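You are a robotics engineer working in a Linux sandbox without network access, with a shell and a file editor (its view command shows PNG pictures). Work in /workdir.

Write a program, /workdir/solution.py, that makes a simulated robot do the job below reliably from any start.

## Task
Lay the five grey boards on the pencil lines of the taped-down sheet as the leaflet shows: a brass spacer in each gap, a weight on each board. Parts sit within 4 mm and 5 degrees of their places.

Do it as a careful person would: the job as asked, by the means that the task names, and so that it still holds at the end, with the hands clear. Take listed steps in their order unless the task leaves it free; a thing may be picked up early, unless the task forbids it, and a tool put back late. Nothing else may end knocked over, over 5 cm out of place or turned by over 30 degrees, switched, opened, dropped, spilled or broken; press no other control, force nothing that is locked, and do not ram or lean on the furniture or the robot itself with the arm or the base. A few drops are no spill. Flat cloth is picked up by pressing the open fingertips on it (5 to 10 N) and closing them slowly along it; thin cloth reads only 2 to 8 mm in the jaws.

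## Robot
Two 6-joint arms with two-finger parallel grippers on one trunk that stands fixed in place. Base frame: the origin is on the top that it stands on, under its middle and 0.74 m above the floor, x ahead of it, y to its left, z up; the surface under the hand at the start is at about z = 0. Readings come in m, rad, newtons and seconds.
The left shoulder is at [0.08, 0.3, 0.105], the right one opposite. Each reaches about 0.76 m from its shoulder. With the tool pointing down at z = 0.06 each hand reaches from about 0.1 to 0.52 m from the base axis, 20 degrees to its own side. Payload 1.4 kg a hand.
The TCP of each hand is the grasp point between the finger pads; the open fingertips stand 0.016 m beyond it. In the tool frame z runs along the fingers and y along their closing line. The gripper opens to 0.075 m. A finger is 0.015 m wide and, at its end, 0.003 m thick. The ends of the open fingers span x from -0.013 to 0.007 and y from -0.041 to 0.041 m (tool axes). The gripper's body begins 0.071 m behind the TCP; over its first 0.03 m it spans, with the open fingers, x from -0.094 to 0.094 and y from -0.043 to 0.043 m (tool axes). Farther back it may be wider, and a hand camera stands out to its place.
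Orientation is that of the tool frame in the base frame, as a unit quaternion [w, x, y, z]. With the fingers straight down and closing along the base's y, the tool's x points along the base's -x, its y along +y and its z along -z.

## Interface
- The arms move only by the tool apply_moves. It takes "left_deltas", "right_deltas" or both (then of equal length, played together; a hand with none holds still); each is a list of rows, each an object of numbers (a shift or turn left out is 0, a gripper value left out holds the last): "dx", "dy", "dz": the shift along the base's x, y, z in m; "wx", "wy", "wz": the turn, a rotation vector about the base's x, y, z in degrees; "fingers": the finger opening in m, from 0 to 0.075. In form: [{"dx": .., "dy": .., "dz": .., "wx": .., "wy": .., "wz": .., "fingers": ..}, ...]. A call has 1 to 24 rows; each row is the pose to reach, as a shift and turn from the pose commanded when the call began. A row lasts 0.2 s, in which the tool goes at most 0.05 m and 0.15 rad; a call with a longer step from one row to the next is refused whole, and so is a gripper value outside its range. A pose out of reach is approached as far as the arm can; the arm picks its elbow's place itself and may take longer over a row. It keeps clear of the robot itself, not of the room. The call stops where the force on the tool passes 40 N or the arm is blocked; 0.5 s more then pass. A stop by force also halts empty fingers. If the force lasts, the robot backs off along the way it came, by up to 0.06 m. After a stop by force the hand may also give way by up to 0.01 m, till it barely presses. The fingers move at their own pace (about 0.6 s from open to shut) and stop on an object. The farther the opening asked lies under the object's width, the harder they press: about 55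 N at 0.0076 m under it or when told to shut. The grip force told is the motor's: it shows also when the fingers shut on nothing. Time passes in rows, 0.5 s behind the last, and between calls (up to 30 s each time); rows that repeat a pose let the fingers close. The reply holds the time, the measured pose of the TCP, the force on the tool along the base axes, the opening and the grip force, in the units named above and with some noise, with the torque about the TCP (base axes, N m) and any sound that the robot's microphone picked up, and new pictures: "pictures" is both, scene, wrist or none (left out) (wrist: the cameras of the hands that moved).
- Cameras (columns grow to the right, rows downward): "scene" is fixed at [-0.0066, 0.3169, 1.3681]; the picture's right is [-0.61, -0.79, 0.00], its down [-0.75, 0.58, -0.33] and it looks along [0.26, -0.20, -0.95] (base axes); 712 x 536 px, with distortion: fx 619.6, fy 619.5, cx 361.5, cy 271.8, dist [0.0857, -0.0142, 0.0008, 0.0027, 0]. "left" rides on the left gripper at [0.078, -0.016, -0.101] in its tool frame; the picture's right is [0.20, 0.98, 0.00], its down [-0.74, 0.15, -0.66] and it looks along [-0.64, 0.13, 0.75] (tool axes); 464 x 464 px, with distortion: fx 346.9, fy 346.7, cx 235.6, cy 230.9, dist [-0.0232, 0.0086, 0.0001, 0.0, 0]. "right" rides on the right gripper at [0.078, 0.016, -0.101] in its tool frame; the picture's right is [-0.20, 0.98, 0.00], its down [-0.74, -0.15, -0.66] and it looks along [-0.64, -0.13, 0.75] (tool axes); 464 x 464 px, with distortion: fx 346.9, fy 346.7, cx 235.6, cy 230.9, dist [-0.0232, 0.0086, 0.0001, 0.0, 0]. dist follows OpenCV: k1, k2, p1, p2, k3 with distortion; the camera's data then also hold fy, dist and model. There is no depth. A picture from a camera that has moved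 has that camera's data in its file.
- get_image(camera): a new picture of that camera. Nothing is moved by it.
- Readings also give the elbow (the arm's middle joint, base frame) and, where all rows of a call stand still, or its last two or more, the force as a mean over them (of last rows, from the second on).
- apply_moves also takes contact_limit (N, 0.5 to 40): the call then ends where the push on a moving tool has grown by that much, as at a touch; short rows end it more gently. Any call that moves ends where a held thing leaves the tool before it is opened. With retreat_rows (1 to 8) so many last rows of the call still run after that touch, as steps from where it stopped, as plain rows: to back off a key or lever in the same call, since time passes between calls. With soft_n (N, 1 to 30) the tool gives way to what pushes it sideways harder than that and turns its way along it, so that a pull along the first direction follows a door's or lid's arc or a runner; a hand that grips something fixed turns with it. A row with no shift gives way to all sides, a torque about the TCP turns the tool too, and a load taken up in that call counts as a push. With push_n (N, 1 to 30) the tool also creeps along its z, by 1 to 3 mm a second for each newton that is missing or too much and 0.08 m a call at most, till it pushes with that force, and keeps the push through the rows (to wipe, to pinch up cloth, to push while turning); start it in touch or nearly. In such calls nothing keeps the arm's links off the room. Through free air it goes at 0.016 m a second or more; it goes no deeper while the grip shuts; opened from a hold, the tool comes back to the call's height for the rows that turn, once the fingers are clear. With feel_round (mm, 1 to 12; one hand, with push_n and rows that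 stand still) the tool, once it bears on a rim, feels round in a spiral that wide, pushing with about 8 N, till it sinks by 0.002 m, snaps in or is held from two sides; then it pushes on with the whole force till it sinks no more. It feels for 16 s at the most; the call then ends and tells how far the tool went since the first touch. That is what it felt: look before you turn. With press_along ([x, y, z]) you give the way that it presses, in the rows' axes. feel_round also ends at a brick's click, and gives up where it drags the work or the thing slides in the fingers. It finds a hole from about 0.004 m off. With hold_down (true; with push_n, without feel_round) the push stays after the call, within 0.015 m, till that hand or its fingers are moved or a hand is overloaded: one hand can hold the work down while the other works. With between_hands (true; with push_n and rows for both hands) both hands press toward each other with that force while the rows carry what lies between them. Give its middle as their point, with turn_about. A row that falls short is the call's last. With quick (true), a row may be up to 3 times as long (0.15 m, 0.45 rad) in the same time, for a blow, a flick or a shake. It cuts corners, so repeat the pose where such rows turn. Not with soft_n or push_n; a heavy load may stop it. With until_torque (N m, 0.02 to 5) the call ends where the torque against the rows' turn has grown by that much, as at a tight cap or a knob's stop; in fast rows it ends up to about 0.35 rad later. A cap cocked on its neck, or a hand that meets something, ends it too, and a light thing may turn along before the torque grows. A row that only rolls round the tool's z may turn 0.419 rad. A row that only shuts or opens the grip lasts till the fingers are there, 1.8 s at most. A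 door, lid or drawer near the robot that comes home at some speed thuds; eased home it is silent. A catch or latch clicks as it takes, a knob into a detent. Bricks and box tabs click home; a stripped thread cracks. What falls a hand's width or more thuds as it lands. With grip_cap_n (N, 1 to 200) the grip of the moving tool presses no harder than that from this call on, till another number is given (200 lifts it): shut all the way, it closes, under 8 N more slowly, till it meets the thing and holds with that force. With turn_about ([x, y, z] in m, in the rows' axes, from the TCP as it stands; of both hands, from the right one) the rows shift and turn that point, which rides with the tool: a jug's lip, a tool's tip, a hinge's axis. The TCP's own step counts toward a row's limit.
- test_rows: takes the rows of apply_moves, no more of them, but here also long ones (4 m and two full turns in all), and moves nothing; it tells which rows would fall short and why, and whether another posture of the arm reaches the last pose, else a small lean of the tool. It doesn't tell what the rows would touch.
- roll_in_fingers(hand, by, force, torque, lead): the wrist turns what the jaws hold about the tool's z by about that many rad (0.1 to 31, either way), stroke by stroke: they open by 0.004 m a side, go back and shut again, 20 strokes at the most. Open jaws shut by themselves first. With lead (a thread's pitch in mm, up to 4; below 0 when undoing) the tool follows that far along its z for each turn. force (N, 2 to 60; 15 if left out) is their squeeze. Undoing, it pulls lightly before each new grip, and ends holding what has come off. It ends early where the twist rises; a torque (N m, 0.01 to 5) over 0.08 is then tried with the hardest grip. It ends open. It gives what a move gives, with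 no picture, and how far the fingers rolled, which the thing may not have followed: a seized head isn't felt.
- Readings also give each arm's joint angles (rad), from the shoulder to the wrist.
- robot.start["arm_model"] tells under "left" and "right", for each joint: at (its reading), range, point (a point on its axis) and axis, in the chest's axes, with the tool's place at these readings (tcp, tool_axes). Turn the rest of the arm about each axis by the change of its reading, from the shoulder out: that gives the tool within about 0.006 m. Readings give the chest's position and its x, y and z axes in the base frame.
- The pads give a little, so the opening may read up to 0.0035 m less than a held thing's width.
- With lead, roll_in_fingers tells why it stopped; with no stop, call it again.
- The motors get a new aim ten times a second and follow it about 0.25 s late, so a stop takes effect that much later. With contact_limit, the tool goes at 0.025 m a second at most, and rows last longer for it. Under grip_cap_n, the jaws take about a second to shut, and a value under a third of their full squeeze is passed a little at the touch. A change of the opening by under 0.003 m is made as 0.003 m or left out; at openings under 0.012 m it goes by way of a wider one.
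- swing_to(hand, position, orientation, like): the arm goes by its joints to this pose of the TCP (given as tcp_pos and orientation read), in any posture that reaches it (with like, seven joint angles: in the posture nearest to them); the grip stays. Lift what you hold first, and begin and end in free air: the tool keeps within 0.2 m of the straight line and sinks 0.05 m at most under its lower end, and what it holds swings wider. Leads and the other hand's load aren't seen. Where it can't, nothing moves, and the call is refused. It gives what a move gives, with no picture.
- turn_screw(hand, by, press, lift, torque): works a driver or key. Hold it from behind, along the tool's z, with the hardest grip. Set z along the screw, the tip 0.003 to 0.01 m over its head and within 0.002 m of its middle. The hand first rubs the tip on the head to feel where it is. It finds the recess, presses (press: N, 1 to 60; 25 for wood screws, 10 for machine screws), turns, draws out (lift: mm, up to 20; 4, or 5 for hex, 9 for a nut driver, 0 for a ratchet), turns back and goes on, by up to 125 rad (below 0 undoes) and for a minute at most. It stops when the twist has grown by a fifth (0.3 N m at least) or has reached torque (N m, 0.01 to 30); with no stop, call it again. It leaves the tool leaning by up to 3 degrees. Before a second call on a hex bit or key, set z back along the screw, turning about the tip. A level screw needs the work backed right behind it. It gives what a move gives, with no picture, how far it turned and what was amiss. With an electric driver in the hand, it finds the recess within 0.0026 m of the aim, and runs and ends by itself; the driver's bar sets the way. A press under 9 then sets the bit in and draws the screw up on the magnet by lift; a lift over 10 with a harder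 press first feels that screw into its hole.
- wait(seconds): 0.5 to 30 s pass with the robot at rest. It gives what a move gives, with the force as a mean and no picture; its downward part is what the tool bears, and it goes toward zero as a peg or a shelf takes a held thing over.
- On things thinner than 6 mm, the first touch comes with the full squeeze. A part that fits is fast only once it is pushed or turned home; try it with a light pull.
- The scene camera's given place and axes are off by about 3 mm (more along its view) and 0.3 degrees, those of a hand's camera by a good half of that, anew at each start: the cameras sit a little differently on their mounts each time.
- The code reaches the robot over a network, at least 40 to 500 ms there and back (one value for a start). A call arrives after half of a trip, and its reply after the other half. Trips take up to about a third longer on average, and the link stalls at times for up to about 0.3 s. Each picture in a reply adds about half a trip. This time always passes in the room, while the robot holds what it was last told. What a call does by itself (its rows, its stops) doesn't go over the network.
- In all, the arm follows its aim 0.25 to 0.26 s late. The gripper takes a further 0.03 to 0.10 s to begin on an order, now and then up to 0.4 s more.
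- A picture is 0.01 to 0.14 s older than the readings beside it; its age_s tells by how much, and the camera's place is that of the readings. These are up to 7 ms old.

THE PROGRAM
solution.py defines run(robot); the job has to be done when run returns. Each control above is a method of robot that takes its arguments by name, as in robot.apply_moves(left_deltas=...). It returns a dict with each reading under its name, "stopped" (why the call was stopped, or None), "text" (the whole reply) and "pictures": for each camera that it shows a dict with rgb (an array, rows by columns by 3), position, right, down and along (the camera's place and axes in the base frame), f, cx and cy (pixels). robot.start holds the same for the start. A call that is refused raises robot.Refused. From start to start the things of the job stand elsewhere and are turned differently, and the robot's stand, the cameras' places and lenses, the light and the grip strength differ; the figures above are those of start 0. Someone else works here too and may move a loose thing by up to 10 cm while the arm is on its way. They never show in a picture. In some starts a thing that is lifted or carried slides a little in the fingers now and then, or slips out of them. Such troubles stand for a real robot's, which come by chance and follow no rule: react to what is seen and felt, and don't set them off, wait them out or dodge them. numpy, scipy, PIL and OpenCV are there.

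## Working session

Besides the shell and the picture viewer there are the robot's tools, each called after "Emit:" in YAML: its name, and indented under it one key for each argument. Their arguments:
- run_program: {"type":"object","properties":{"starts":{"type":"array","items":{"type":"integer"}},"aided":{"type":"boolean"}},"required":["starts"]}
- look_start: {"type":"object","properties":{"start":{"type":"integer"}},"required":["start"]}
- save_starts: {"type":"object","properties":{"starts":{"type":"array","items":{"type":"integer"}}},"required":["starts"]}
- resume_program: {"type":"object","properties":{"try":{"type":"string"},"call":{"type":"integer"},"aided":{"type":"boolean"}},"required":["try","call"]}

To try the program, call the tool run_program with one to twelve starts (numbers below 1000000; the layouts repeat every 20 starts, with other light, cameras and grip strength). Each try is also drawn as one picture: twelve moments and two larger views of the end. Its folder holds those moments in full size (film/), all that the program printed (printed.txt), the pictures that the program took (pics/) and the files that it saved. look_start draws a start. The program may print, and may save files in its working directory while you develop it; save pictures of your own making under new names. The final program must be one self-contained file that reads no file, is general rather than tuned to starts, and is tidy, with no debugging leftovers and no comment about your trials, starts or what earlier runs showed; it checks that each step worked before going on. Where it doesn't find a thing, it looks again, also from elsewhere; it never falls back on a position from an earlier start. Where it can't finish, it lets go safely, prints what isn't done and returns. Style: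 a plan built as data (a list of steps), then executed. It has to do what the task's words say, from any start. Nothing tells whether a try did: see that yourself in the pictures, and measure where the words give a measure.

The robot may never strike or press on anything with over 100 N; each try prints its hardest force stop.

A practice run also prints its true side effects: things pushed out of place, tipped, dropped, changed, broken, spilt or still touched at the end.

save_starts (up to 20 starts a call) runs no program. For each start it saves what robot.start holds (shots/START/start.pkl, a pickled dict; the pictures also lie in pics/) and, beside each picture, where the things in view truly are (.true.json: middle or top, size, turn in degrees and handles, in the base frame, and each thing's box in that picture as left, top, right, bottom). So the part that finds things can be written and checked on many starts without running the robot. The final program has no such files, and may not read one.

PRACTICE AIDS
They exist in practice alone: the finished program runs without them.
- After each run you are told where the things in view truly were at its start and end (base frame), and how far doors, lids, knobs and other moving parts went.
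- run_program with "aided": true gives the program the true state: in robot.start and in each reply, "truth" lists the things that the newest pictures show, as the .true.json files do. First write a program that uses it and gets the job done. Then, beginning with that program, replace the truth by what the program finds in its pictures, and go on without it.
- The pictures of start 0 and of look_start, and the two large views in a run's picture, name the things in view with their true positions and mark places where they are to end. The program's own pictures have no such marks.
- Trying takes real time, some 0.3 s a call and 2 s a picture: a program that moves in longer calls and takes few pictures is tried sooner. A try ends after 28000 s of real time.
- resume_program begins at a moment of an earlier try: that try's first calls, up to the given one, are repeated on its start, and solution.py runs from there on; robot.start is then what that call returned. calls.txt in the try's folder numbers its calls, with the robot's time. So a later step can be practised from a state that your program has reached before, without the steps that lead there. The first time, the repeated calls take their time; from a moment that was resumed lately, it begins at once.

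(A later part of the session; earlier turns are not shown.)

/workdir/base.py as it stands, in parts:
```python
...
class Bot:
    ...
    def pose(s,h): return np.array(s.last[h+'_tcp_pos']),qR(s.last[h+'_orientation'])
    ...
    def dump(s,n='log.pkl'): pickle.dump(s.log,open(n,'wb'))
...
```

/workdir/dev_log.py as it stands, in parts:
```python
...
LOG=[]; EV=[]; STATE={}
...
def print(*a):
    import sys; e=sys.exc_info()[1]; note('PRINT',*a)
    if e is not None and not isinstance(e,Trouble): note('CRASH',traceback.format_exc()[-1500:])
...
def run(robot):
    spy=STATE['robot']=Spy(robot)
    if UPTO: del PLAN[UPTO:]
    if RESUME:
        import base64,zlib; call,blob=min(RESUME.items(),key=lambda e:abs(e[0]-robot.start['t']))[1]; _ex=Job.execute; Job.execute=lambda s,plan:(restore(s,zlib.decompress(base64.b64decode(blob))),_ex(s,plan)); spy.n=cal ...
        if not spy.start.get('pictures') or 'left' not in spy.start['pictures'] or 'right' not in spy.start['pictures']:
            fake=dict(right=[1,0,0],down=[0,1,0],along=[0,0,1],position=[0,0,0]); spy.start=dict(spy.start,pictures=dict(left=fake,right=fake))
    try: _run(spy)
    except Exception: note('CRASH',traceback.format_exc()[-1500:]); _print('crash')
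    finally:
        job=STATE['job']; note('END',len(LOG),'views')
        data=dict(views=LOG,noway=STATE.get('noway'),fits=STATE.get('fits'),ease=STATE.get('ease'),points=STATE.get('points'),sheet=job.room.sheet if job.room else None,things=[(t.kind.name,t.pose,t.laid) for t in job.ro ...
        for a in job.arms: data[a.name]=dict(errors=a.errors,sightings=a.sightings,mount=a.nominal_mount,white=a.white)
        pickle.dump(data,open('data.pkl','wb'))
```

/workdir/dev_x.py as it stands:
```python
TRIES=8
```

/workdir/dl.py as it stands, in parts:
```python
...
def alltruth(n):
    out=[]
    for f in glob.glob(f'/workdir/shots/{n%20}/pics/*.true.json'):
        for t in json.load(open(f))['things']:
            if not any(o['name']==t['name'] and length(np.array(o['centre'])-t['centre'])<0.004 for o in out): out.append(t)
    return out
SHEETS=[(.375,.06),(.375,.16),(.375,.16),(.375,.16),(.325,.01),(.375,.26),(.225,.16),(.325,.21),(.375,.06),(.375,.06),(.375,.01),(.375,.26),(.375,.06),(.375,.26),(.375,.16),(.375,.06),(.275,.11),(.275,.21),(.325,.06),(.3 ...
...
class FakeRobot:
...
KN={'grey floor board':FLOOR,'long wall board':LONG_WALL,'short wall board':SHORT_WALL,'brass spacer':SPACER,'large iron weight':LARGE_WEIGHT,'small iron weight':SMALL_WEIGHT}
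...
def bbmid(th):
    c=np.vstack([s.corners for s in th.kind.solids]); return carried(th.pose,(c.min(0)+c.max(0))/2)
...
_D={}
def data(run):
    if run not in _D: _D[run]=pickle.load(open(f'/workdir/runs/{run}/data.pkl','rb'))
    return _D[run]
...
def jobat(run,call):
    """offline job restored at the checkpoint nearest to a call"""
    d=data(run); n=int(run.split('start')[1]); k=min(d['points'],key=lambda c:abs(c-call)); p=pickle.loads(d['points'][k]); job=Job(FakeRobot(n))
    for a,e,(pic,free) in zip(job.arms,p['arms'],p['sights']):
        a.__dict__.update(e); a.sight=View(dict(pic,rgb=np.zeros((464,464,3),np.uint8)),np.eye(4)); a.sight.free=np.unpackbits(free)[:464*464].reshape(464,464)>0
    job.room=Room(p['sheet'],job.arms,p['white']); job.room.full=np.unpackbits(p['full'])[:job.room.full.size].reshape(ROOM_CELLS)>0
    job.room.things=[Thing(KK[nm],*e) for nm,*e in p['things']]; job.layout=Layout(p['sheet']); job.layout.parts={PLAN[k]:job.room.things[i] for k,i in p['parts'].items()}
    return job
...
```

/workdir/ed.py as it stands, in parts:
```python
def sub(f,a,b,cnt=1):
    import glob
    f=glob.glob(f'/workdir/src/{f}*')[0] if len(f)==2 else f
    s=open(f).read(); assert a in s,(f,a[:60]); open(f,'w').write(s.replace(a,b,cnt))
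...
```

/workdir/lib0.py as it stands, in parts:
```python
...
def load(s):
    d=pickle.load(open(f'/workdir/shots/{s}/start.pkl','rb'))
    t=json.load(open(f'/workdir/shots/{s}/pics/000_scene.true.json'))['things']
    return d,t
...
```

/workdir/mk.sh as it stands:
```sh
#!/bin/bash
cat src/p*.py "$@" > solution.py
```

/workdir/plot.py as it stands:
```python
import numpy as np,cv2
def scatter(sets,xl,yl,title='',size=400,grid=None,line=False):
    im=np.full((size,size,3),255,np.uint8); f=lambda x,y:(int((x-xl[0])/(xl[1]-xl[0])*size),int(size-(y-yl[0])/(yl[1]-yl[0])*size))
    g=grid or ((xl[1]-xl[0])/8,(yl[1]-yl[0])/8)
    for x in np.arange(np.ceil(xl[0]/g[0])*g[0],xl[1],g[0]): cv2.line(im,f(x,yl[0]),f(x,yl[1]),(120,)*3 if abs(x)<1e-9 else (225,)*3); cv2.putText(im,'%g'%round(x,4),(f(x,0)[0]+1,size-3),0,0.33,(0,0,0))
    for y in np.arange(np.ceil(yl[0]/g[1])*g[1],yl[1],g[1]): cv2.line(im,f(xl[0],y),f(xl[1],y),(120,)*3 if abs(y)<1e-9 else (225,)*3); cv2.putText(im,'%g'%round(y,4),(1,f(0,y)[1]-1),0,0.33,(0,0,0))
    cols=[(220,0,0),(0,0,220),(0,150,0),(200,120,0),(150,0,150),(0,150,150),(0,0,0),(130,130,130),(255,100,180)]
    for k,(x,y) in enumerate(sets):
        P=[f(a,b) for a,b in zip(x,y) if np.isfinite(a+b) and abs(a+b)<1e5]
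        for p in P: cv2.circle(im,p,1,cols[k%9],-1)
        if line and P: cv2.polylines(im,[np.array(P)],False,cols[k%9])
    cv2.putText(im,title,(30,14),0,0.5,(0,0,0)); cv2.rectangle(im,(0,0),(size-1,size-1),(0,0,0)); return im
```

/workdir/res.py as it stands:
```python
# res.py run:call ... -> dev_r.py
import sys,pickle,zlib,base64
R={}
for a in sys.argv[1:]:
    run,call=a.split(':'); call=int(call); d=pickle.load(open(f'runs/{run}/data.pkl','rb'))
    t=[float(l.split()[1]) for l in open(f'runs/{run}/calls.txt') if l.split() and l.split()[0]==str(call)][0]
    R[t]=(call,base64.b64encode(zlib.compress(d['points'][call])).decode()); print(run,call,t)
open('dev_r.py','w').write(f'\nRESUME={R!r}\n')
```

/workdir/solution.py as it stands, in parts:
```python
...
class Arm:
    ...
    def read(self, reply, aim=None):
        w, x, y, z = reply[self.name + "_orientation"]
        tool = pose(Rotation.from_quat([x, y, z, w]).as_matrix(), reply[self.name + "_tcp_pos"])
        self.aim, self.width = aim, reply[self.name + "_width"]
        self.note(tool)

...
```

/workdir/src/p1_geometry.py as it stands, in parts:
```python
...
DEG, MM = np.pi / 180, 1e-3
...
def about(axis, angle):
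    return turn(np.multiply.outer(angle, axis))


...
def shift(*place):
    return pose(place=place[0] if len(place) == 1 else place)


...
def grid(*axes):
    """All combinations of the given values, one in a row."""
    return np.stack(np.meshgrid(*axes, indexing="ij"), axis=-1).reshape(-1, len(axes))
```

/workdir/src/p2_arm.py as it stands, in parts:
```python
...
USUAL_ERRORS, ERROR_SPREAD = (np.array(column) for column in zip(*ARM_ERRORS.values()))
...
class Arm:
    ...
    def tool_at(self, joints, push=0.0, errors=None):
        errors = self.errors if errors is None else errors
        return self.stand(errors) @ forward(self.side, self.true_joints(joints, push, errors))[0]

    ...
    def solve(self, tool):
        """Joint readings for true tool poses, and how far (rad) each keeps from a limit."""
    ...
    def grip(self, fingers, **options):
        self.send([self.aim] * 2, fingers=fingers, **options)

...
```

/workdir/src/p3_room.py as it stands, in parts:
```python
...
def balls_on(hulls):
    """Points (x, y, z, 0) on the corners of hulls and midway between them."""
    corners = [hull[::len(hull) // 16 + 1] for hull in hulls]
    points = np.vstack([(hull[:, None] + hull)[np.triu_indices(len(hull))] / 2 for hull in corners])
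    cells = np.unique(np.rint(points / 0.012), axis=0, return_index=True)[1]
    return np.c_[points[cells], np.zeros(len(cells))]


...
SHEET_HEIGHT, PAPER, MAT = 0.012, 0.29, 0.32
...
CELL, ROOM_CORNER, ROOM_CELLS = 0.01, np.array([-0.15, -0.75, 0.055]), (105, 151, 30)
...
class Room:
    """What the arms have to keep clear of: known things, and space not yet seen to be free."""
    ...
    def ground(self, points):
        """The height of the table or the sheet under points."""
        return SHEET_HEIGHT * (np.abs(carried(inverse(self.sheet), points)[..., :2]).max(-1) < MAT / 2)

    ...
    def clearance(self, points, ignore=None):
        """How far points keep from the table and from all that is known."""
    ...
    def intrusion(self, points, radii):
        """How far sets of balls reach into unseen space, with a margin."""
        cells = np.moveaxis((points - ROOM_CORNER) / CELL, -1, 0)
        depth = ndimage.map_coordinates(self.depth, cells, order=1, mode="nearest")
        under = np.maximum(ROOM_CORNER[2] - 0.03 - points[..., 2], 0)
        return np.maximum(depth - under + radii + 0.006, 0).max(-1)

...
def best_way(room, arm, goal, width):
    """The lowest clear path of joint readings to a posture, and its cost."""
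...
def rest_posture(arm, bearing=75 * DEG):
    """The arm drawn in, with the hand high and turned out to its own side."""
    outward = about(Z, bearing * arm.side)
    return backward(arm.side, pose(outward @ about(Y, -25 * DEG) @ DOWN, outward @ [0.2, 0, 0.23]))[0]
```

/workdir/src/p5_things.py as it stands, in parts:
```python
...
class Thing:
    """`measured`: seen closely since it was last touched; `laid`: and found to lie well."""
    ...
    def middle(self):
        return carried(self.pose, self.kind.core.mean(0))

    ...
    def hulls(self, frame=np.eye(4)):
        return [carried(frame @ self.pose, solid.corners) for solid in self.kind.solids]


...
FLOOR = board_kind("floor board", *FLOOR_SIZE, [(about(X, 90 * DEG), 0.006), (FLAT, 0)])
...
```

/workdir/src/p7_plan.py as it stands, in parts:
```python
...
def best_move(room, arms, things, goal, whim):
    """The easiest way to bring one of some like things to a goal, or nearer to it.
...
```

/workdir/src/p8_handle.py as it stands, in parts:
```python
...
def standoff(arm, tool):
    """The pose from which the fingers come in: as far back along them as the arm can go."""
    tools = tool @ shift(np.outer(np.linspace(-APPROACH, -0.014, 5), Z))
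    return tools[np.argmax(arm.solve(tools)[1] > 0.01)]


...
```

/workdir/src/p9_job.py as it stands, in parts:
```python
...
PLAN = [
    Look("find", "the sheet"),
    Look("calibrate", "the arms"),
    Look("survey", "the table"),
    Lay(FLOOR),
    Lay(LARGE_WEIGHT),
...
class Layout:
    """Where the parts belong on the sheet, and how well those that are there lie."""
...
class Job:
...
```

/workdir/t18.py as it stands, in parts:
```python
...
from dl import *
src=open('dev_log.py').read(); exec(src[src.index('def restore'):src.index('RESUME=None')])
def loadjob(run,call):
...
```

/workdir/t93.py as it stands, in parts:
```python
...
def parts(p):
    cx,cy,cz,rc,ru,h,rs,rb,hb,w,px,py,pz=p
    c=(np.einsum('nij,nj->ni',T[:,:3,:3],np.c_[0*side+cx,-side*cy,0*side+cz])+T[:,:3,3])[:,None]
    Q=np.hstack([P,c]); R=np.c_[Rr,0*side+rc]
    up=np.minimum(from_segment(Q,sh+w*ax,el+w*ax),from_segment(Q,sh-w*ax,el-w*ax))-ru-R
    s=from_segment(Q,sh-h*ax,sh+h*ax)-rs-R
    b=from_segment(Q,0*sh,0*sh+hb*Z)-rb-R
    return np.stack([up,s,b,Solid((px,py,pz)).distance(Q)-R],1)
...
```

```bash
cd /workdir && python - <<'EOF'
from dl import *
for t in alltruth(9):
    if t['name'] not in KN or 'floor' in t['name']: print({k:v for k,v in t.items() if k not in('box','handles')})
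EOF
cat > t96.py <<'EOF'
# offline planning over true layouts (optionally with things shifted at random)
from dl import *
wh=lambda a,g:np.zeros(len(g))
def layout(n,rng=None):
    job=Job(FakeRobot(n)); sheet=shift(*SHEETS[n%20],SHEET_HEIGHT); room=job.room=Room(sheet,job.arms); job.layout=Layout(sheet)
    ref=jobat('026_start149',691) if not hasattr(layout,'ref') else layout.ref; layout.ref=ref
    for a,b in zip(job.arms,ref.arms):
        a.sight=b.sight; a.joints=a.aim=rest_posture(a)
        if rng: a.errors=USUAL_ERRORS+ERROR_SPREAD*np.clip(rng.normal(size=ERROR_SPREAD.shape),-1.7,1.7)*[[1],[0],[0],[0],[.5],[1]]
        a.tool=a.tool_at(a.joints)
    for t in alltruth(n):
        if t['name'] not in KN: continue
        k=KN[t['name']]; R=about(Z,(t['yaw']+90)*DEG)
        if k is FLOOR: R=R@about(X,90*DEG)
        th=Thing(k,pose(R)); th.pose[:3,3]+=t['centre']-bbmid(th); room.things.append(th)
    c=ROOM_CORNER+CELL*grid(*map(np.arange,ROOM_CELLS))-sheet[:3,3]*[1,1,0]
    full=(c[:,0]>.262+(c[:,2]-.133)*.45)&(abs(c[:,1]-.03)<.19)&(c[:,2]<.28)|(abs(c[:,0]+.045)<.012)&(abs(c[:,1]+.535)<.065)&(c[:,2]<.12)|(c[:,1]<-.65)&(c[:,2]<.1)
    room.full=full.reshape(ROOM_CELLS)
    for th in room.things if rng else ():
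        for _ in range(10*(th.kind.stuff!='card')):
            P=shift(about(Z,rng.uniform(0,7))@X*rng.uniform(.02,.1))@th.pose@pose(about(Z,rng.uniform(0,7))); P[2,3]=0; pts=balls_on(Thing(th.kind,P).hulls())[:,:3]*[1,1,0]+.01*Z
            if room.clearance(pts,th).min()>.006 and room.intrusion(pts+.05*Z,.02)==0: th.pose=P; break
    return job
def plan(job):
    s=''
    for step in [x for x in PLAN if isinstance(x,Lay)]:
        goal=job.layout.goal(step); s+=' '+step.kind.name[0]+step.kind.name.split()[-1][:2]
        for _ in range(4):
            things=[t for t in job.room.things if t.kind is step.kind and not t.laid]; things=[t for t in things if job.room.ground(t.middle)] or things
            if not things: s+='-'; th=Thing(step.kind,goal); job.room.things.append(th); break
            try: m=best_move(job.room,job.arms,things,goal,wh)
            except Trouble: th=things[0]; s+='NOWAY%s'%(th.middle[:2]*1e3).round(); break
            th=m.thing; s+='%s%.0f'%(m.arm.name[0].upper(),m.cost)
            w=best_way(job.room,m.arm,m.arm.solve(standoff(m.arm,m.tool)[None])[0][0],m.grip.opening)[0]
            if w>60: s+='(way%.0f)'%w
            if m.cost>60: s+='%s'%(th.middle[:2]*1e3).round()
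            th.pose=m.goal
            if m.final: break
        th.pose=goal; th.laid=True; job.layout.parts[step]=th
    return s
if __name__=='__main__':
    for n in range(*map(int,sys.argv[1:4])):
        t=time.time(); print(n,plan(layout(n,np.random.default_rng(n) if n>=20 else None)),'%.0fs'%(time.time()-t),flush=True)
EOF
export OMP_NUM_THREADS=1; (timeout 560 python t96.py 0 20 2 > o1.txt 2>&1 &); timeout 560 python t96.py 1 20 2; sleep 10; cat o1.txt
```

```text
{'name': 'grey floor board', 'centre': [0.515, -0.3, 0.061], 'size': [0.11, 0.13, 0.002], 'yaw': 0.0, 'tilt': 90, 'foot_top_z': [0.006, 0.116]}
{'name': 'six-sided bottom board', 'centre': [0.33, -0.475, 0.059], 'size': [0.106, 0.122, 0.003], 'yaw': -180.0, 'tilt': 90, 'foot_top_z': [0.006, 0.112]}
{'name': 'pressing pad', 'centre': [0.465, -0.475, 0.015], 'size': [0.104, 0.12, 0.029], 'yaw': -90.0, 'tilt': 0, 'foot_top_z': [0.0, 0.029]}
{'name': 'leaflet', 'centre': [0.644, 0.09, 0.133], 'size': [0.42, 0.193, 0.265], 'yaw': -90.0, 'tilt': 0, 'foot_top_z': [0.0, 0.265]}
1  fboR14 lweL1 lwaL11 lwaL11 swaL11 swaL11 sspL3 sspL4 sspR8 sspR20 sweL2 sweL6 sweR3 sweR3 19s
3  fboR14 lwe- lwaL11 lwaL11 swaL11 swaL10 sspL5 sspL8 ssp- ssp- sweL2 sweR6 swe- swe- 9s
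5  fboR10 lweL2 lwaL11 lwaL13 swaL11 swaL11 sspL3 sspL10 sspR22 sspL44 sweL1 sweL2 sweL3 sweR5 18s
7  fboR9 lweL2 lwaL11 lwaL11 swaL11 swaL11 sspL3 sspL8 sspR5 sspL9 sweL1 sweL2 sweR2 sweR3 16s
9  fboR22 lweR2 lwaL11 lwaL11 swaL12 swaL11 sspR4 sspR5 sspR4 sspR28 sweL2 sweL2 sweR1 swe- 13s
11  fboR10 lweL2 lwaL11 lwaL13 swaL11 swaL11 sspL3 sspL3 sspL5 sspR17L2 sweL1 sweL1 sweL3 sweR12 33s
13  fboR10 lweL2 lwaL11 lwaL13 swaL11 swaL11 sspL4 sspL4 sspL10 sspR36 sweL2 sweL1 sweR3 sweR8 19s
15  fboR22 lweR3 lwaL11 lwaL11 swaL12 swaL11 sspR4 sspR4 sspR3 sspR5 sweL2 sweR3 sweR2 sweR2 20s
17  fboR8 lweR3 lwaL11 lwaL11 swaL10 swaL13 sspL3 sspL3 sspR4 sspL4 sweL2 sweL2 sweR2 sweR4 15s
19  fboR10 lweL2 lwaL11 lwaL13 swaL11 swaL11 sspL3 sspL3 sspL4 sspL5 sweL2 sweL3 sweR3 sweR4 16s
0  fboR22 lweR2 lwaL11 lwaL11 swaL12 swaL11 sspL4 sspR4 sspR9 sspL28 sweR3 sweR3 sweR3 sweR3 18s
2  fboR14 lweL3 lwaL11 lwaL11 swaL11 swaL10 sspL3 sspL4 sspR4 sspL8 sweL1 sweL3 sweR3 sweR3 19s
4  fboR11 lweR1 lwaL11 lwaL11 swaL11 swaL11 sspR3 sspR3 sspR3 sspR3 sweR3 sweR3 sweR3 sweR3 14s
6  fboR8 lweR2 lwaL10 lwaL12 swaL10 swaL14 sspL3 sspR10 sspR3 sspR19L3 sweL1 sweL3 sweR1 sweR3 23s
8  fboR22 lweR3 lwaL11 lwaL11 swaL12 swaL11 sspL4 sspR10 ssp- ssp- sweR3 sweL4 swe- swe- 8s
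10  fboR16 lweR3 lwaL13 lwaL11 swaL13 swaL11 sspR4 sspR7 sspR11 sspR16 sweR2 sweR2 sweR2 sweR5 17s
12  fboR22 lweR2 lwaL11 lwaL11 swaL12 swaL11 sspR4 sspR4 sspR3 sspR23 sweR3 sweR3 sweR2 sweR3 20s
14  fboR14 lweL1 lwaL11 lwaL11 swaL11 swaL11 sspL4 sspL6 sspR4 sspR30 sweL2 sweL3 sweR2 sweR3 19s
16  fboR9 lweR2 lwaL11 lwaL11 swaL11 swaL13 sspL3 sspL4 sspR5 sspR14 sweR2 sweR3 sweR1 sweR2 18s
18  fboR13 lweR2 lwaL11 lwaL11 swaL11 swaL10 sspR3 sspR4 sspL5 sspL16 sweR2 sweR2 sweR3 sweR3 13s
```

```bash
cd /workdir && sed -i 's/abs(c\[:,1\]-.03)<.19/abs(c[:,1]-.03)<.21/' t96.py; export OMP_NUM_THREADS=1; (timeout 560 python t96.py 20 100 2 > o1.txt 2>&1 &); timeout 560 python t96.py 21 100 2 > o2.txt 2>&1; cat o1.txt o2.txt | wc -l; cat o1.txt o2.txt | grep -o "^[0-9]* \|[a-zA-Z0-9]*\[[^]]*\][A-Z0-9]*\|[a-zA-Z0-9]*(way[0-9]*)" | tr '\n' ' '
```

```text
77
20  22  24  26  28  30  32  34  36  38  40  42  44  46  48  50  52  54  56  58  60  62  64  66  68  70  72  74  76  78  80  82  84  86  88  90  92  94  96  98  sspR82[ 141. -275.] 21  23  25  sspR80[ 687. -104.]L3 27  29  31  33  sspR65[ 688. -133.] sweNOWAY[727.  -7.] 35  37  39  41  43  45  47  49  51  sweL67[688.  29.] 53  sspR83[684. -84.]L3 sweNOWAY[725. -45.] 55  57  59  61  sspR101[ 719. -110.]L3 63  65  67  69  71  73  sspR107[715. -96.]L2 75  77  79  81  83  85  sspR64[685. -65.]L3 87  89  91  93  
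```

```bash
cd /workdir && python - <<'EOF'
from ed import *
sub('dev_log.py',"        pickle.dump(data,open('data.pkl','wb'))","        pickle.dump(data,open('data.pkl','wb'))\n        import gzip; pickle.dump(dict(data,views=[dict(e,picture=dict(e['picture'],rgb=None)) for e in LOG]),gzip.open('small.gz','wb'))")
sub('dl.py',"if run not in _D: _D[run]=pickle.load(open(f'/workdir/runs/{run}/data.pkl','rb'))","import os,gzip; f=f'/workdir/runs/{run}/data.pkl'\n    if run not in _D: _D[run]=pickle.load(open(f,'rb') if os.path.exists(f) else gzip.open(f[:-8]+'small.gz'))")
sub('res.py',"d=pickle.load(open(f'runs/{run}/data.pkl','rb'))","import dl; d=dl.data(run)")
EOF
python res.py 026_start149:674 && ./mk.sh dev_log.py dev_r.py dev_x.py && python -c "import solution"
```

```text
026_start149 674 1461.0
```

Emit:
resume_program:
  try: "026_start149"
  call: 674
  aided: true

```text
start 149: the program ran to its end; ended at 1550 s after 40 calls; force stops 0; side effects: none; picture: runs/028_start149/film.png
truly, at the start (base frame, m): grey floor board middle [0.515, -0.3, 0.061], turned 0.0 degrees; long wall board middle [0.471, 0.385, 0.021], turned -90.0 degrees; long wall board middle [0.465, 0.306, 0.021], turned -85.0 degrees; short wall board middle [0.318, 0.394, 0.021], turned -83.0 degrees; short wall board middle [0.327, 0.309, 0.021], turned -90.0 degrees; brass spacer middle [0.661, -0.183, 0.012], turned 162.0 degrees; brass spacer middle [0.206, -0.272, 0.012], turned 49.0 degrees; brass spacer middle [0.349, -0.358, 0.017], turned -162.0 degrees; large iron weight middle [0.403, -0.184, 0.022], turned 11.0 degrees; small iron weight middle [0.148, -0.132, 0.022], turned 82.0 degrees; small iron weight middle [0.453, -0.257, 0.022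], turned -52.0 degrees; small iron weight middle [0.13, -0.348, 0.022], turned 21.0 degrees; six-sided bottom board middle [0.33, -0.475, 0.059], turned -180.0 degrees; pressing pad middle [0.465, -0.475, 0.015], turned -90.0 degrees; leaflet middle [0.644, 0.09, 0.133], turned -90.0 degrees; small wall board middle [0.382, -0.615, 0.029], turned -90.0 degrees
truly, at the end (base frame, m): grey floor board middle [0.375, 0.059, 0.013], turned -91.0 degrees; long wall board middle [0.375, 0.148, 0.013], turned -90.0 degrees; long wall board middle [0.375, -0.029, 0.013], turned -90.0 degrees; short wall board middle [0.277, 0.059, 0.013], turned -180.0 degrees; short wall board middle [0.472, 0.06, 0.013], turned 180.0 degrees; brass spacer middle [0.373, 0.12, 0.024], turned -90.0 degrees; brass spacer middle [0.306, 0.062, 0.024], turned 179.0 degrees; brass spacer middle [0.375, 0.001, 0.024], turned 90.0 degrees; brass spacer middle [0.443, 0.062, 0.024], turned -1.0 degrees; large iron weight middle [0.374, 0.06, 0.036], turned 23.0 degrees; small iron weight middle [0.377, 0.149, 0.036], turned 155.0 degrees; small iron weight middle [0.473, 0.061, 0.036], turned 178.0 degrees; small iron weight middle [0.375, -0.028, 0.036], turned -52.0 degrees; small iron weight middle [0.276, 0.061, 0.036], turned 38.0 degrees; six-sided bottom board middle [0.33, -0.475, 0.059], turned -180.0 degrees; small wall board middle [0.31, -0.615, 0.029], turned -90.0 degrees
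```

```bash
cd /workdir; python ev.py 028_start149 0 2000 120 | cut -c1-330; cat src/p4_view.py
```

```text
674 smweN: Rc35t30w18 l0(.71,2mm,2°) w17.0 p2(.61,2mm,1°) p3(.57,0mm,0°) put l4(.77,1mm,1°) => 0.36 [1.4 -0.5 -0.1] [-0.3 -0.2 0.7]
697 REVIEW stock14 flagged !PRINT All steps are done. END 11 views
# ---------------------------------------------------------------- pictures

def sample(image, pixels):
    """Values of an image at fractional pixel positions (column, row)."""
    where = [pixels[..., 1], pixels[..., 0]]
    if image.ndim == 3:
        return np.stack([sample(image[..., i], pixels) for i in range(image.shape[2])], -1)
    return ndimage.map_coordinates(image, where, order=1, mode="nearest", output=np.float32)


def materials(rgb):
    """Which pixels show which material, judged by their colour against the paper's."""
    red, green, blue = np.moveaxis(np.log(cv2.GaussianBlur(rgb, (0, 0), 1.1) + 0.02), 2, 0)
    warm, tint = red - blue, green - (red + blue) / 2
    brass = tint > np.maximum(0.125, 0.035 + 0.15 * warm)
    iron = (tint > 0.038) & (warm < np.interp(green, [-1.5, -1], [0.45, 0.15])) & (green < -0.8)
    return {"brass": brass & ~iron, "iron": iron,
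            "card": (warm > 0.095) & (warm < 0.27) & (np.abs(tint - 0.015) < 0.03),
            "wood": (warm > 0.35) & ~brass,
            "table": (warm < -0.025) & (tint < 0.035) & (green > -1.15)}


class View:
    """A picture with the true pose of its camera, which may be off by about `doubt`.

    `free` marks the pixels that are not blocked, at first by the hulls of the hand.
    """

    def __init__(self, picture, camera, white=None, hand=(), doubt=2 * MM):
        self.picture, self.camera, self.doubt = picture, camera, doubt
        rgb = picture["rgb"].astype(np.float32) / np.float32(255 if white is None else white)
        self.smooth, self.stuff = cv2.GaussianBlur(rgb, (0, 0), 0.6), materials(rgb)
        self.shade = np.log(cv2.GaussianBlur(rgb.mean(2), (0, 0), 0.7) + 0.02)
        self.glare = picture["rgb"][..., :2].min(2) > 248
        self.free = np.pad(~self.shadow(hand, 4)[2:-2, 2:-2], 2)

    def but(self, **changes):
        view = copy.copy(self)
        view.__dict__.update(changes)
        return view

    def past(self, things):
        """The view without what these things cover."""
        hulls = [hull for thing in things for hull in thing.hulls()]
        return self.but(free=self.free & ~self.shadow(hulls, 3))

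    @property
    def place(self):
        return self.camera[:3, 3]

    def pixels_for(self, size, point):
        return size * self.picture["f"] / length(point - self.place)

    def local(self, points):
        return (points - self.place) @ self.camera[:3, :3]

    def project(self, points):
        local, lens = self.local(points), self.picture
        x, y = np.moveaxis(np.clip(local[..., :2] / np.maximum(local[..., 2:], 1e-4), -2, 2), -1, 0)
        k1, k2, p1, p2, k3 = lens["dist"]
        r2 = np.minimum(x * x + y * y, 1.5)
        scale = 1 + r2 * (k1 + r2 * (k2 + r2 * k3))
        return np.stack([
            (x * scale + 2 * p1 * x * y + p2 * (r2 + 2 * x * x)) * lens["f"] + lens["cx"],
            (y * scale + 2 * p2 * x * y + p1 * (r2 + 2 * y * y)) * lens["fy"] + lens["cy"]], -1)

    def slopes(self, points, normals, pivot):
        """How far points move along picture directions as their thing turns and shifts."""
        local = self.local(points)
        inward = -(normals * local[:, :2]).sum(1) / local[:, 2]
        pull = np.c_[normals, inward] * self.picture["f"] / local[:, 2:] @ self.camera[:3, :3].T
        return np.hstack([np.cross(points - pivot, pull), pull])

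    def shadow(self, hulls, grow=0):
        """The pixels that convex hulls cover."""
        mask = np.zeros(self.shade.shape, np.uint8)
        for hull in hulls:
            if self.local(hull)[:, 2].max() > 0:
                outline = cv2.convexHull(self.project(hull).astype(np.float32))
                cv2.fillConvexPoly(mask, np.rint(outline * 16).astype(np.int32), 1, shift=4)
        kernel = cv2.getStructuringElement(cv2.MORPH_ELLIPSE, (2 * abs(grow) + 1,) * 2)
        return (cv2.dilate if grow > 0 else cv2.erode)(mask, kernel) > 0

    def on(self, mask, pixels):
        """A mask's values at pixel positions; outside the picture, those of its rim."""
        column, row = np.moveaxis(np.rint(pixels).astype(int), -1, 0)
        return mask[np.clip(row, 0, mask.shape[0] - 1), np.clip(column, 0, mask.shape[1] - 1)]

    def shows(self, points, mask=True):
        """Whether points lie on free pixels, or on those free pixels that a mask marks."""
        return self.on(self.free & mask, self.project(points))


def hand_view(arm):
    picture = arm.robot.get_image(camera=arm.name)["pictures"][arm.name]
    arm.note(camera_pose(picture) @ inverse(arm.nominal_mount))
    tool, reach = arm.tool, arm.side * (arm.width / 2 + np.array([-0.034, 0.03]))
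    hulls = [*finger_hulls(arm.width), grid([-0.02, 0.008], reach, [-0.074, -0.063]),
             grid([-0.094, 0.004], [-0.048, 0.048], [-0.1, -0.071])]
    return View(picture, tool @ arm.mount(), arm.white, [carried(tool, hull) for hull in hulls])


def arm_hulls(arm):
    """Rough hulls round the links and the hand of an arm."""
    places = np.vstack([0 * X, forward(arm.side, arm.joints)[1][1:5]]) + arm.foot[:3, 3]
    ball = 0.042 * unit(grid(*[(-1, 0, 1)] * 3))
    hand = carried(arm.tool, HAND_BALLS[:, :3] * [1, arm.side, 1])[:, None] + 0.5 * ball
    return [*(np.vstack([a + ball, b + ball]) for a, b in zip(places, places[1:])),
            np.vstack(hand), *(carried(arm.tool, hull) for hull in finger_hulls(arm.width))]


def scene_view(arms, white=None):
    picture = arms[0].robot.get_image(camera="scene")["pictures"]["scene"]
    hulls = [hull for arm in arms for hull in arm_hulls(arm)]
    return View(picture, camera_pose(picture), white, hulls, 5 * MM)


def paper_white(view, sheet):
    points = carried(sheet, grid(*[np.linspace(-0.12, 0.12, 25)] * 2, [0]))
    shown = view.shows(points)
    colours = sample(view.picture["rgb"], view.project(points[shown] if shown.any() else points))
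    return np.median(colours[colours.sum(1) >= np.percentile(colours.sum(1), 60)], axis=0)


def refine(start, measure, spread, reaches):
    """Fit a pose to picture measurements, which are sought less and less far from it.

    `spread` tells how far the pose may well be turned and shifted, and goes on for any further
    unknowns. `measure(pose, reach, *further)` gives slopes, misses and weights.
    """
    change, hold = np.zeros(len(spread)), 1 / np.asarray(spread) ** 2
    for reach in reaches:
        slopes, misses, weights = measure(nudged(start, change[:6]), reach, *change[6:])
        change += np.linalg.solve(slopes.T * weights @ slopes + np.diag(hold),
                                  slopes.T * weights @ misses - hold * change)
    return nudged(start, change[:6]), change[6:]


def edge_points(corners, spacing):
    """Points along the sides of a polygon, and the direction of their side."""
    points, ways = [], []
    for a, b in zip(corners, np.roll(corners, -1, axis=0)):
        count = max(int(length(b - a) / spacing), 2)
        points.append(a + np.linspace(0.05, 0.95, count)[:, None] * (b - a))
        ways.append(np.tile(unit(b - a), (count, 1)))
    return np.vstack(points), np.vstack(ways)


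def rectangle(x, y, z=0.0):
    return np.array([[-x, -y, 2 * z], [x, -y, 2 * z], [x, y, 2 * z], [-x, y, 2 * z]]) / 2


def across(view, points, ways):
    """Pixels of edge points, with unit vectors along and across the edge in the picture."""
    pixels = view.project(points)
    along = unit(view.project(points + MM * ways) - pixels)
    return pixels, along, along[:, ::-1] * [1, -1]


# ---------------------------------------------------------------- the sheet

FLOOR_SIZE, WALL_HEIGHT, GAP, BOARD = (0.13, 0.11), 0.05, 0.006, 0.0023
PENCIL = 0.5 * MM


def pencil_lines():
    x, y = FLOOR_SIZE
    out = GAP + WALL_HEIGHT / 2
    outlines = [(0, 0, x, y)]
    outlines += [(0, sign * (y / 2 + out), x, WALL_HEIGHT) for sign in (-1, 1)]
    outlines += [(sign * (x / 2 + out), 0, WALL_HEIGHT, y) for sign in (-1, 1)]
    lines = [edge_points(rectangle(a + PENCIL, b + PENCIL) + [u, v, 0], 0.003)
             for u, v, a, b in outlines]
    return [np.vstack(column) for column in zip(*lines)]


LINE_POINTS, LINE_WAYS = pencil_lines()


def find_sheet(view):
    """The rough pose of the white sheet on its dark mat, or None."""
    step = 0.003
    xs, ys = np.arange(-0.1, 0.8, step), np.arange(-0.65, 0.65, step)
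    pixels = view.project(grid(xs, ys, [SHEET_HEIGHT])).reshape(len(xs), len(ys), 2)
    seen = view.on(view.free, pixels).astype(np.float32)
    layers = np.dstack([sample(view.shade, pixels) * seen, seen])
    offsets = grid(*[np.arange(-76, 77) * step] * 2, [0])

    def under(band):
        """The mean shade under a band round each spot, and the share of the band that is seen."""
        sums = cv2.filter2D(layers, -1, (band / band.sum()).astype(np.float32),
                            borderType=cv2.BORDER_CONSTANT)
        return sums[..., 0] / np.maximum(sums[..., 1], 0.01), sums[..., 1]

    best = (0.55, None)
    for yaw in np.arange(-45, 45) * DEG:
        ring = np.abs(offsets @ about(Z, yaw)).max(1).reshape(153, 153)
        paper, share = under(np.abs(ring - PAPER / 2 + 0.006) < 0.006)
        mat, _ = under((ring > PAPER / 2) & (ring < MAT / 2 - 0.003))
        score = (paper - mat) * np.sqrt(share.clip(0)) * (share > 0.35)
        i, j = np.unravel_index(score.argmax(), score.shape)
        if score[i, j] > best[0]:
            best = score[i, j], pose(about(Z, yaw), [xs[i], ys[j], SHEET_HEIGHT])
    return best[1]


def line_misses(view, sheet, reach):
    """For the pencil lines in a view: slopes, misses in pixels, and where a line was found."""
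    points, offsets = carried(sheet, LINE_POINTS), np.arange(-reach - 3, reach + 3.1, 0.5)
    pixels, along, normals = across(view, points, LINE_WAYS @ sheet[:3, :3].T)
    scan = pixels[:, None] + offsets[:, None] * normals[:, None]
    profile = np.mean([sample(view.shade, scan + k * along[:, None]) for k in range(-2, 3)], 0)
    free = ndimage.minimum_filter1d(view.on(view.free, scan), 13, axis=1)[:, 6:-6]
    sides = np.minimum(profile[:, :-12], profile[:, 12:])
    bare = np.abs(profile[:, :-12] - profile[:, 12:]) < 0.1
    dark = (sides - profile[:, 6:-6]) * (free & bare)
    best, rows = dark.argmax(1), np.arange(len(points))
    window = best[:, None] + np.arange(13)
    core = sides[rows, best, None] - 0.3 * dark[rows, best, None] - profile[rows[:, None], window]
    core = np.maximum(core, 0)
    misses = (core * offsets[window]).sum(1) / (core.sum(1) + 1e-9)
    return view.slopes(points, normals, sheet[:3, 3]), misses, dark[rows, best] > 0.03


def fit_lines(view, guesses):
    """The pose at which the bare sheet's pencil lines appear in a view, or None."""
    ground = cv2.morphologyEx(view.shade, cv2.MORPH_CLOSE, np.ones((7, 7)))
    paper = (ground > np.percentile(ground, 90) - 0.7) & view.free
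    paper = ndimage.binary_erosion(paper, np.ones((7, 7)))
    away = ndimage.distance_transform_edt((ground - view.shade) * paper < 0.06)
    downhill = -np.dstack(np.gradient(cv2.GaussianBlur(away, (0, 0), 1))[::-1])

    def roughly(sheet, reach):
        points = carried(sheet, LINE_POINTS[::3])
        pixels = view.project(points)
        misses = sample(away, pixels)
        weights = view.on(paper, pixels) / (1 + (misses / reach) ** 2) ** 2 / reach ** 2
        return view.slopes(points, sample(downhill, pixels), sheet[:3, 3]), misses, weights

    def agreement(sheet):
        pixels = view.project(carried(sheet, LINE_POINTS))
        return (view.on(paper, pixels) * (np.exp(-sample(away, pixels) ** 2 / 2) - 0.4)).sum()

    def finely(sheet, reach):
        slopes, misses, found = line_misses(view, sheet, 1)
        return slopes, misses, 10 * found / (1 + (misses / reach) ** 2)

    spread = [0.06] * 3 + [0.03] * 3
    tries = [refine(guess, roughly, spread, (20, 12, 8, 5, 4, 3, 2, 2, 1.5))[0] for guess in guesses]
    sheet = refine(max(tries, key=agreement), finely, spread, (1, 1, 0.5, 0.5, 0.5))[0]
    _, misses, found = line_misses(view, sheet, 1)
    matched, in_sight = (found & (np.abs(misses) < 0.5)).sum(), view.shows(carried(sheet, LINE_POINTS)).sum()
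    return sheet if matched > max(0.65 * in_sight, 0.45 * len(LINE_POINTS)) else None
```

```bash
cd /workdir && cp -r src old/src_0103f && awk 'length>100{print FILENAME":"FNR":"$0}' src/*.py | sed 's/src\///' ; python -m pyflakes --version 2>&1 | head -1; python -m black --version 2>&1 | head -1; ./mk.sh; python - <<'EOF'
import ast,re,collections
s=open('/workdir/solution.py').read(); t=ast.parse(s)
names=collections.Counter(re.findall(r'[A-Za-z_]\w*',s))
d=set()
for n in ast.walk(t):
    if isinstance(n,(ast.FunctionDef,ast.ClassDef)): d.add(n.name)
    elif isinstance(n,ast.Name) and isinstance(n.ctx,ast.Store): d.add(n.id)
    elif isinstance(n,ast.Attribute) and isinstance(n.ctx,ast.Store): d.add(n.attr)
print([x for x in d if names[x]<2])
for f in ast.walk(t):
    if isinstance(f,ast.FunctionDef):
        st={n.id for n in ast.walk(f) if isinstance(n,ast.Name) and isinstance(n.ctx,ast.Store)}|{a.arg for a in f.args.args}; ld={n.id for n in ast.walk(f) if isinstance(n,ast.Name) and isinstance(n.ctx,ast.Load)}
        if st-ld-{'_'}: print(f.name,st-ld-{'_'})
EOF
```

```text
p2_arm.py:107:        self.white = self.sight = None  # the paper's colour, and the camera's field, in its pictures
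p2_arm.py:226:        torques = gravity_torques(self.side, joints, 0) - gravity_torques(self.side, joints, self.load)
p2_arm.py:249:        sizes = np.interp(rows, [len(path) - rest - 2, len(path) - 2, len(path) - 1], [shake, 0.5, 0])
p2_arm.py:259:                self.trim = np.clip(self.trim + 0.6 * (self.postures(tool) - self.joints), -0.03, 0.03)
p3_room.py:22:        return Solid(np.array(self.size) - 2 * self.bevel, self.bottom + self.bevel, self.round).corners
p3_room.py:34:# Balls round the rest of the left hand (the right one is its mirror image): tool x, y, z and radius.
p3_room.py:43:    return carried(tool, grid(FINGER[0, 3:], [-width / 2 - FINGER[0, 2], width / 2 + FINGER[0, 2]], FINGER[0, :1]))
p3_room.py:69:    away = np.minimum(from_segment(points, shoulder, elbow) - 0.032, length(points - shoulder) - 0.045)
p3_room.py:113:        return SHEET_HEIGHT * (np.abs(carried(inverse(self.sheet), points)[..., :2]).max(-1) < MAT / 2)
p3_room.py:152:        """A cost for each of some postures; it is over TOUCH where the arm would touch something."""
p3_room.py:162:        other_gap = (from_segment(points, *other_arm) - radii - np.where(depths < -0.15, 0.075, 0.05)).min(1)
p3_room.py:212:            options.append((excess + risks.mean() + 10 * level + 5 * len(detour), corners[1:][steps > 0]))
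p3_room.py:232:    return backward(arm.side, pose(outward @ about(Y, -25 * DEG) @ DOWN, outward @ [0.2, 0, 0.23]))[0]
p4_view.py:249:    tries = [refine(guess, roughly, spread, (20, 12, 8, 5, 4, 3, 2, 2, 1.5))[0] for guess in guesses]
p4_view.py:252:    matched, in_sight = (found & (np.abs(misses) < 0.5)).sum(), view.shows(carried(sheet, LINE_POINTS)).sum()
p5_things.py:87:    """Whether a thing is known by the face that it shows: lying boards are, as their rims are dim."""
p5_things.py:122:    """How far out along the normals a stuff ends, whether it does so, and where that can be seen."""
p5_things.py:176:            yield pixels, *outline_misses(view, thing.kind, moved @ body, round(pixels), moved[:3, 3])
p5_things.py:219:    worth = np.array([view.shows(core).mean() / length(view.place - thing.middle) for view in views])
p5_things.py:314:        elif borne < 0.5 or thing.kind in WALLS and likest(WALLS, frame, near)[0].kind is not thing.kind:
p5_things.py:329:    parts = ndimage.binary_dilation(view.stuff["wood"] | view.stuff["brass"] | view.stuff["iron"], iterations=3)
p6_look.py:13:    index, distance, bearing, slant, twist = grid(range(len(targets)), distances, bearings, slants, twists).T
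p6_look.py:62:    joints = gazes(arm, targets, distances, (-45, -20, 5, 30) + chance.uniform(0, 15, 4), (18, 32, 46, 58))
p6_look.py:102:    """Look for things where the scene camera shows their like (0), hides the table (1), or all over (2)."""
p6_look.py:113:    likely = scene.shows(patches, np.any([scene.stuff[kind.stuff] for kind in kinds], 0)).mean(1) > 0.08
p6_look.py:132:    boards = [(thing, *unblocked(room, [view], thing)) for thing in room.things if thing.laid and thing.flat]
p6_look.py:144:    drift = refine(room.sheet, measure, [0.3 * DEG] * 3 + [1.5 * MM] * 3, radii)[0] @ inverse(room.sheet)
p6_look.py:173:    joints = gazes(arm, [thing.middle], (0.19, 0.23), range(-60, 61, 20), range(8, 60, 10), (-30, 0, 30))
p7_plan.py:20:    return pose(rotation, point + rotation[:, 2] * (lowest - point[2] - tips.min()) / rotation[2, 2])
p7_plan.py:61:    return [Grip(pose(about(Z, lean * DEG) @ about(X, (90 + askew) * DEG), [along, FLOOR_SIZE[1] / 2 - 0.003, 0]),
p7_plan.py:63:            for along in np.linspace(-0.048, 0.048, 5) for lean in range(-50, 51, 10) for askew in (-7, -4, 0, 4, 7)]
p7_plan.py:92:    (SPACER, spacer_grips()), (LONG_WALL, edge_grips()), (SHORT_WALL, edge_grips()), (FLOOR, face_grips())]}
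p7_plan.py:108:        risks = [room.risk(arm, joints[chosen], opening, ignore=thing) for joints, _ in (inner, outer)]
p7_plan.py:115:    tools = (np.asarray(frames)[:, None] @ thing.kind.symmetries)[:, :, None] @ [g.tool for g in grips]
p7_plan.py:117:        costs = access(room, arm, tools, [release_opening(thing.kind, g.width) for g in grips], thing)
p7_plan.py:141:    frames = [turned(goal, goal[:3, 3] + rim, about(unit(np.cross(Z, rim)), angle * DEG)) for rim, angle in tilts]
p7_plan.py:153:    spots = pose(place=grid([-0.108, 0.108], [-0.105, 0.105], [0]))[:, None] @ pose(about(Z, np.array(yaws) * DEG))
p7_plan.py:181:    picks = {(arm, thing): grip_costs(room, arm, thing, [thing.pose], grips) for arm in arms for thing in things}
p7_plan.py:192:                moves.append(Move(total[best], arm, thing, grips[best], tools[0, best], target, target is goal))
p8_handle.py:93:    costs += 2 * length(difference(tools, arm.tool)[..., :3]) / (1 + 20 * length(goal[:3, 3] - thing.middle))
p8_handle.py:179:        tools = np.array([thing.pose @ shift(RUN_UP * outward), end])[:, None] @ [g.tool for g in grips]
p8_handle.py:184:            costs += np.where(blocked, np.inf, [grip.cost for grip in grips]) - 40 * np.sqrt(way / MM)
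python3.13: No module named pyflakes
python3.13: No module named black
['__lt__']
on {'self'}
```

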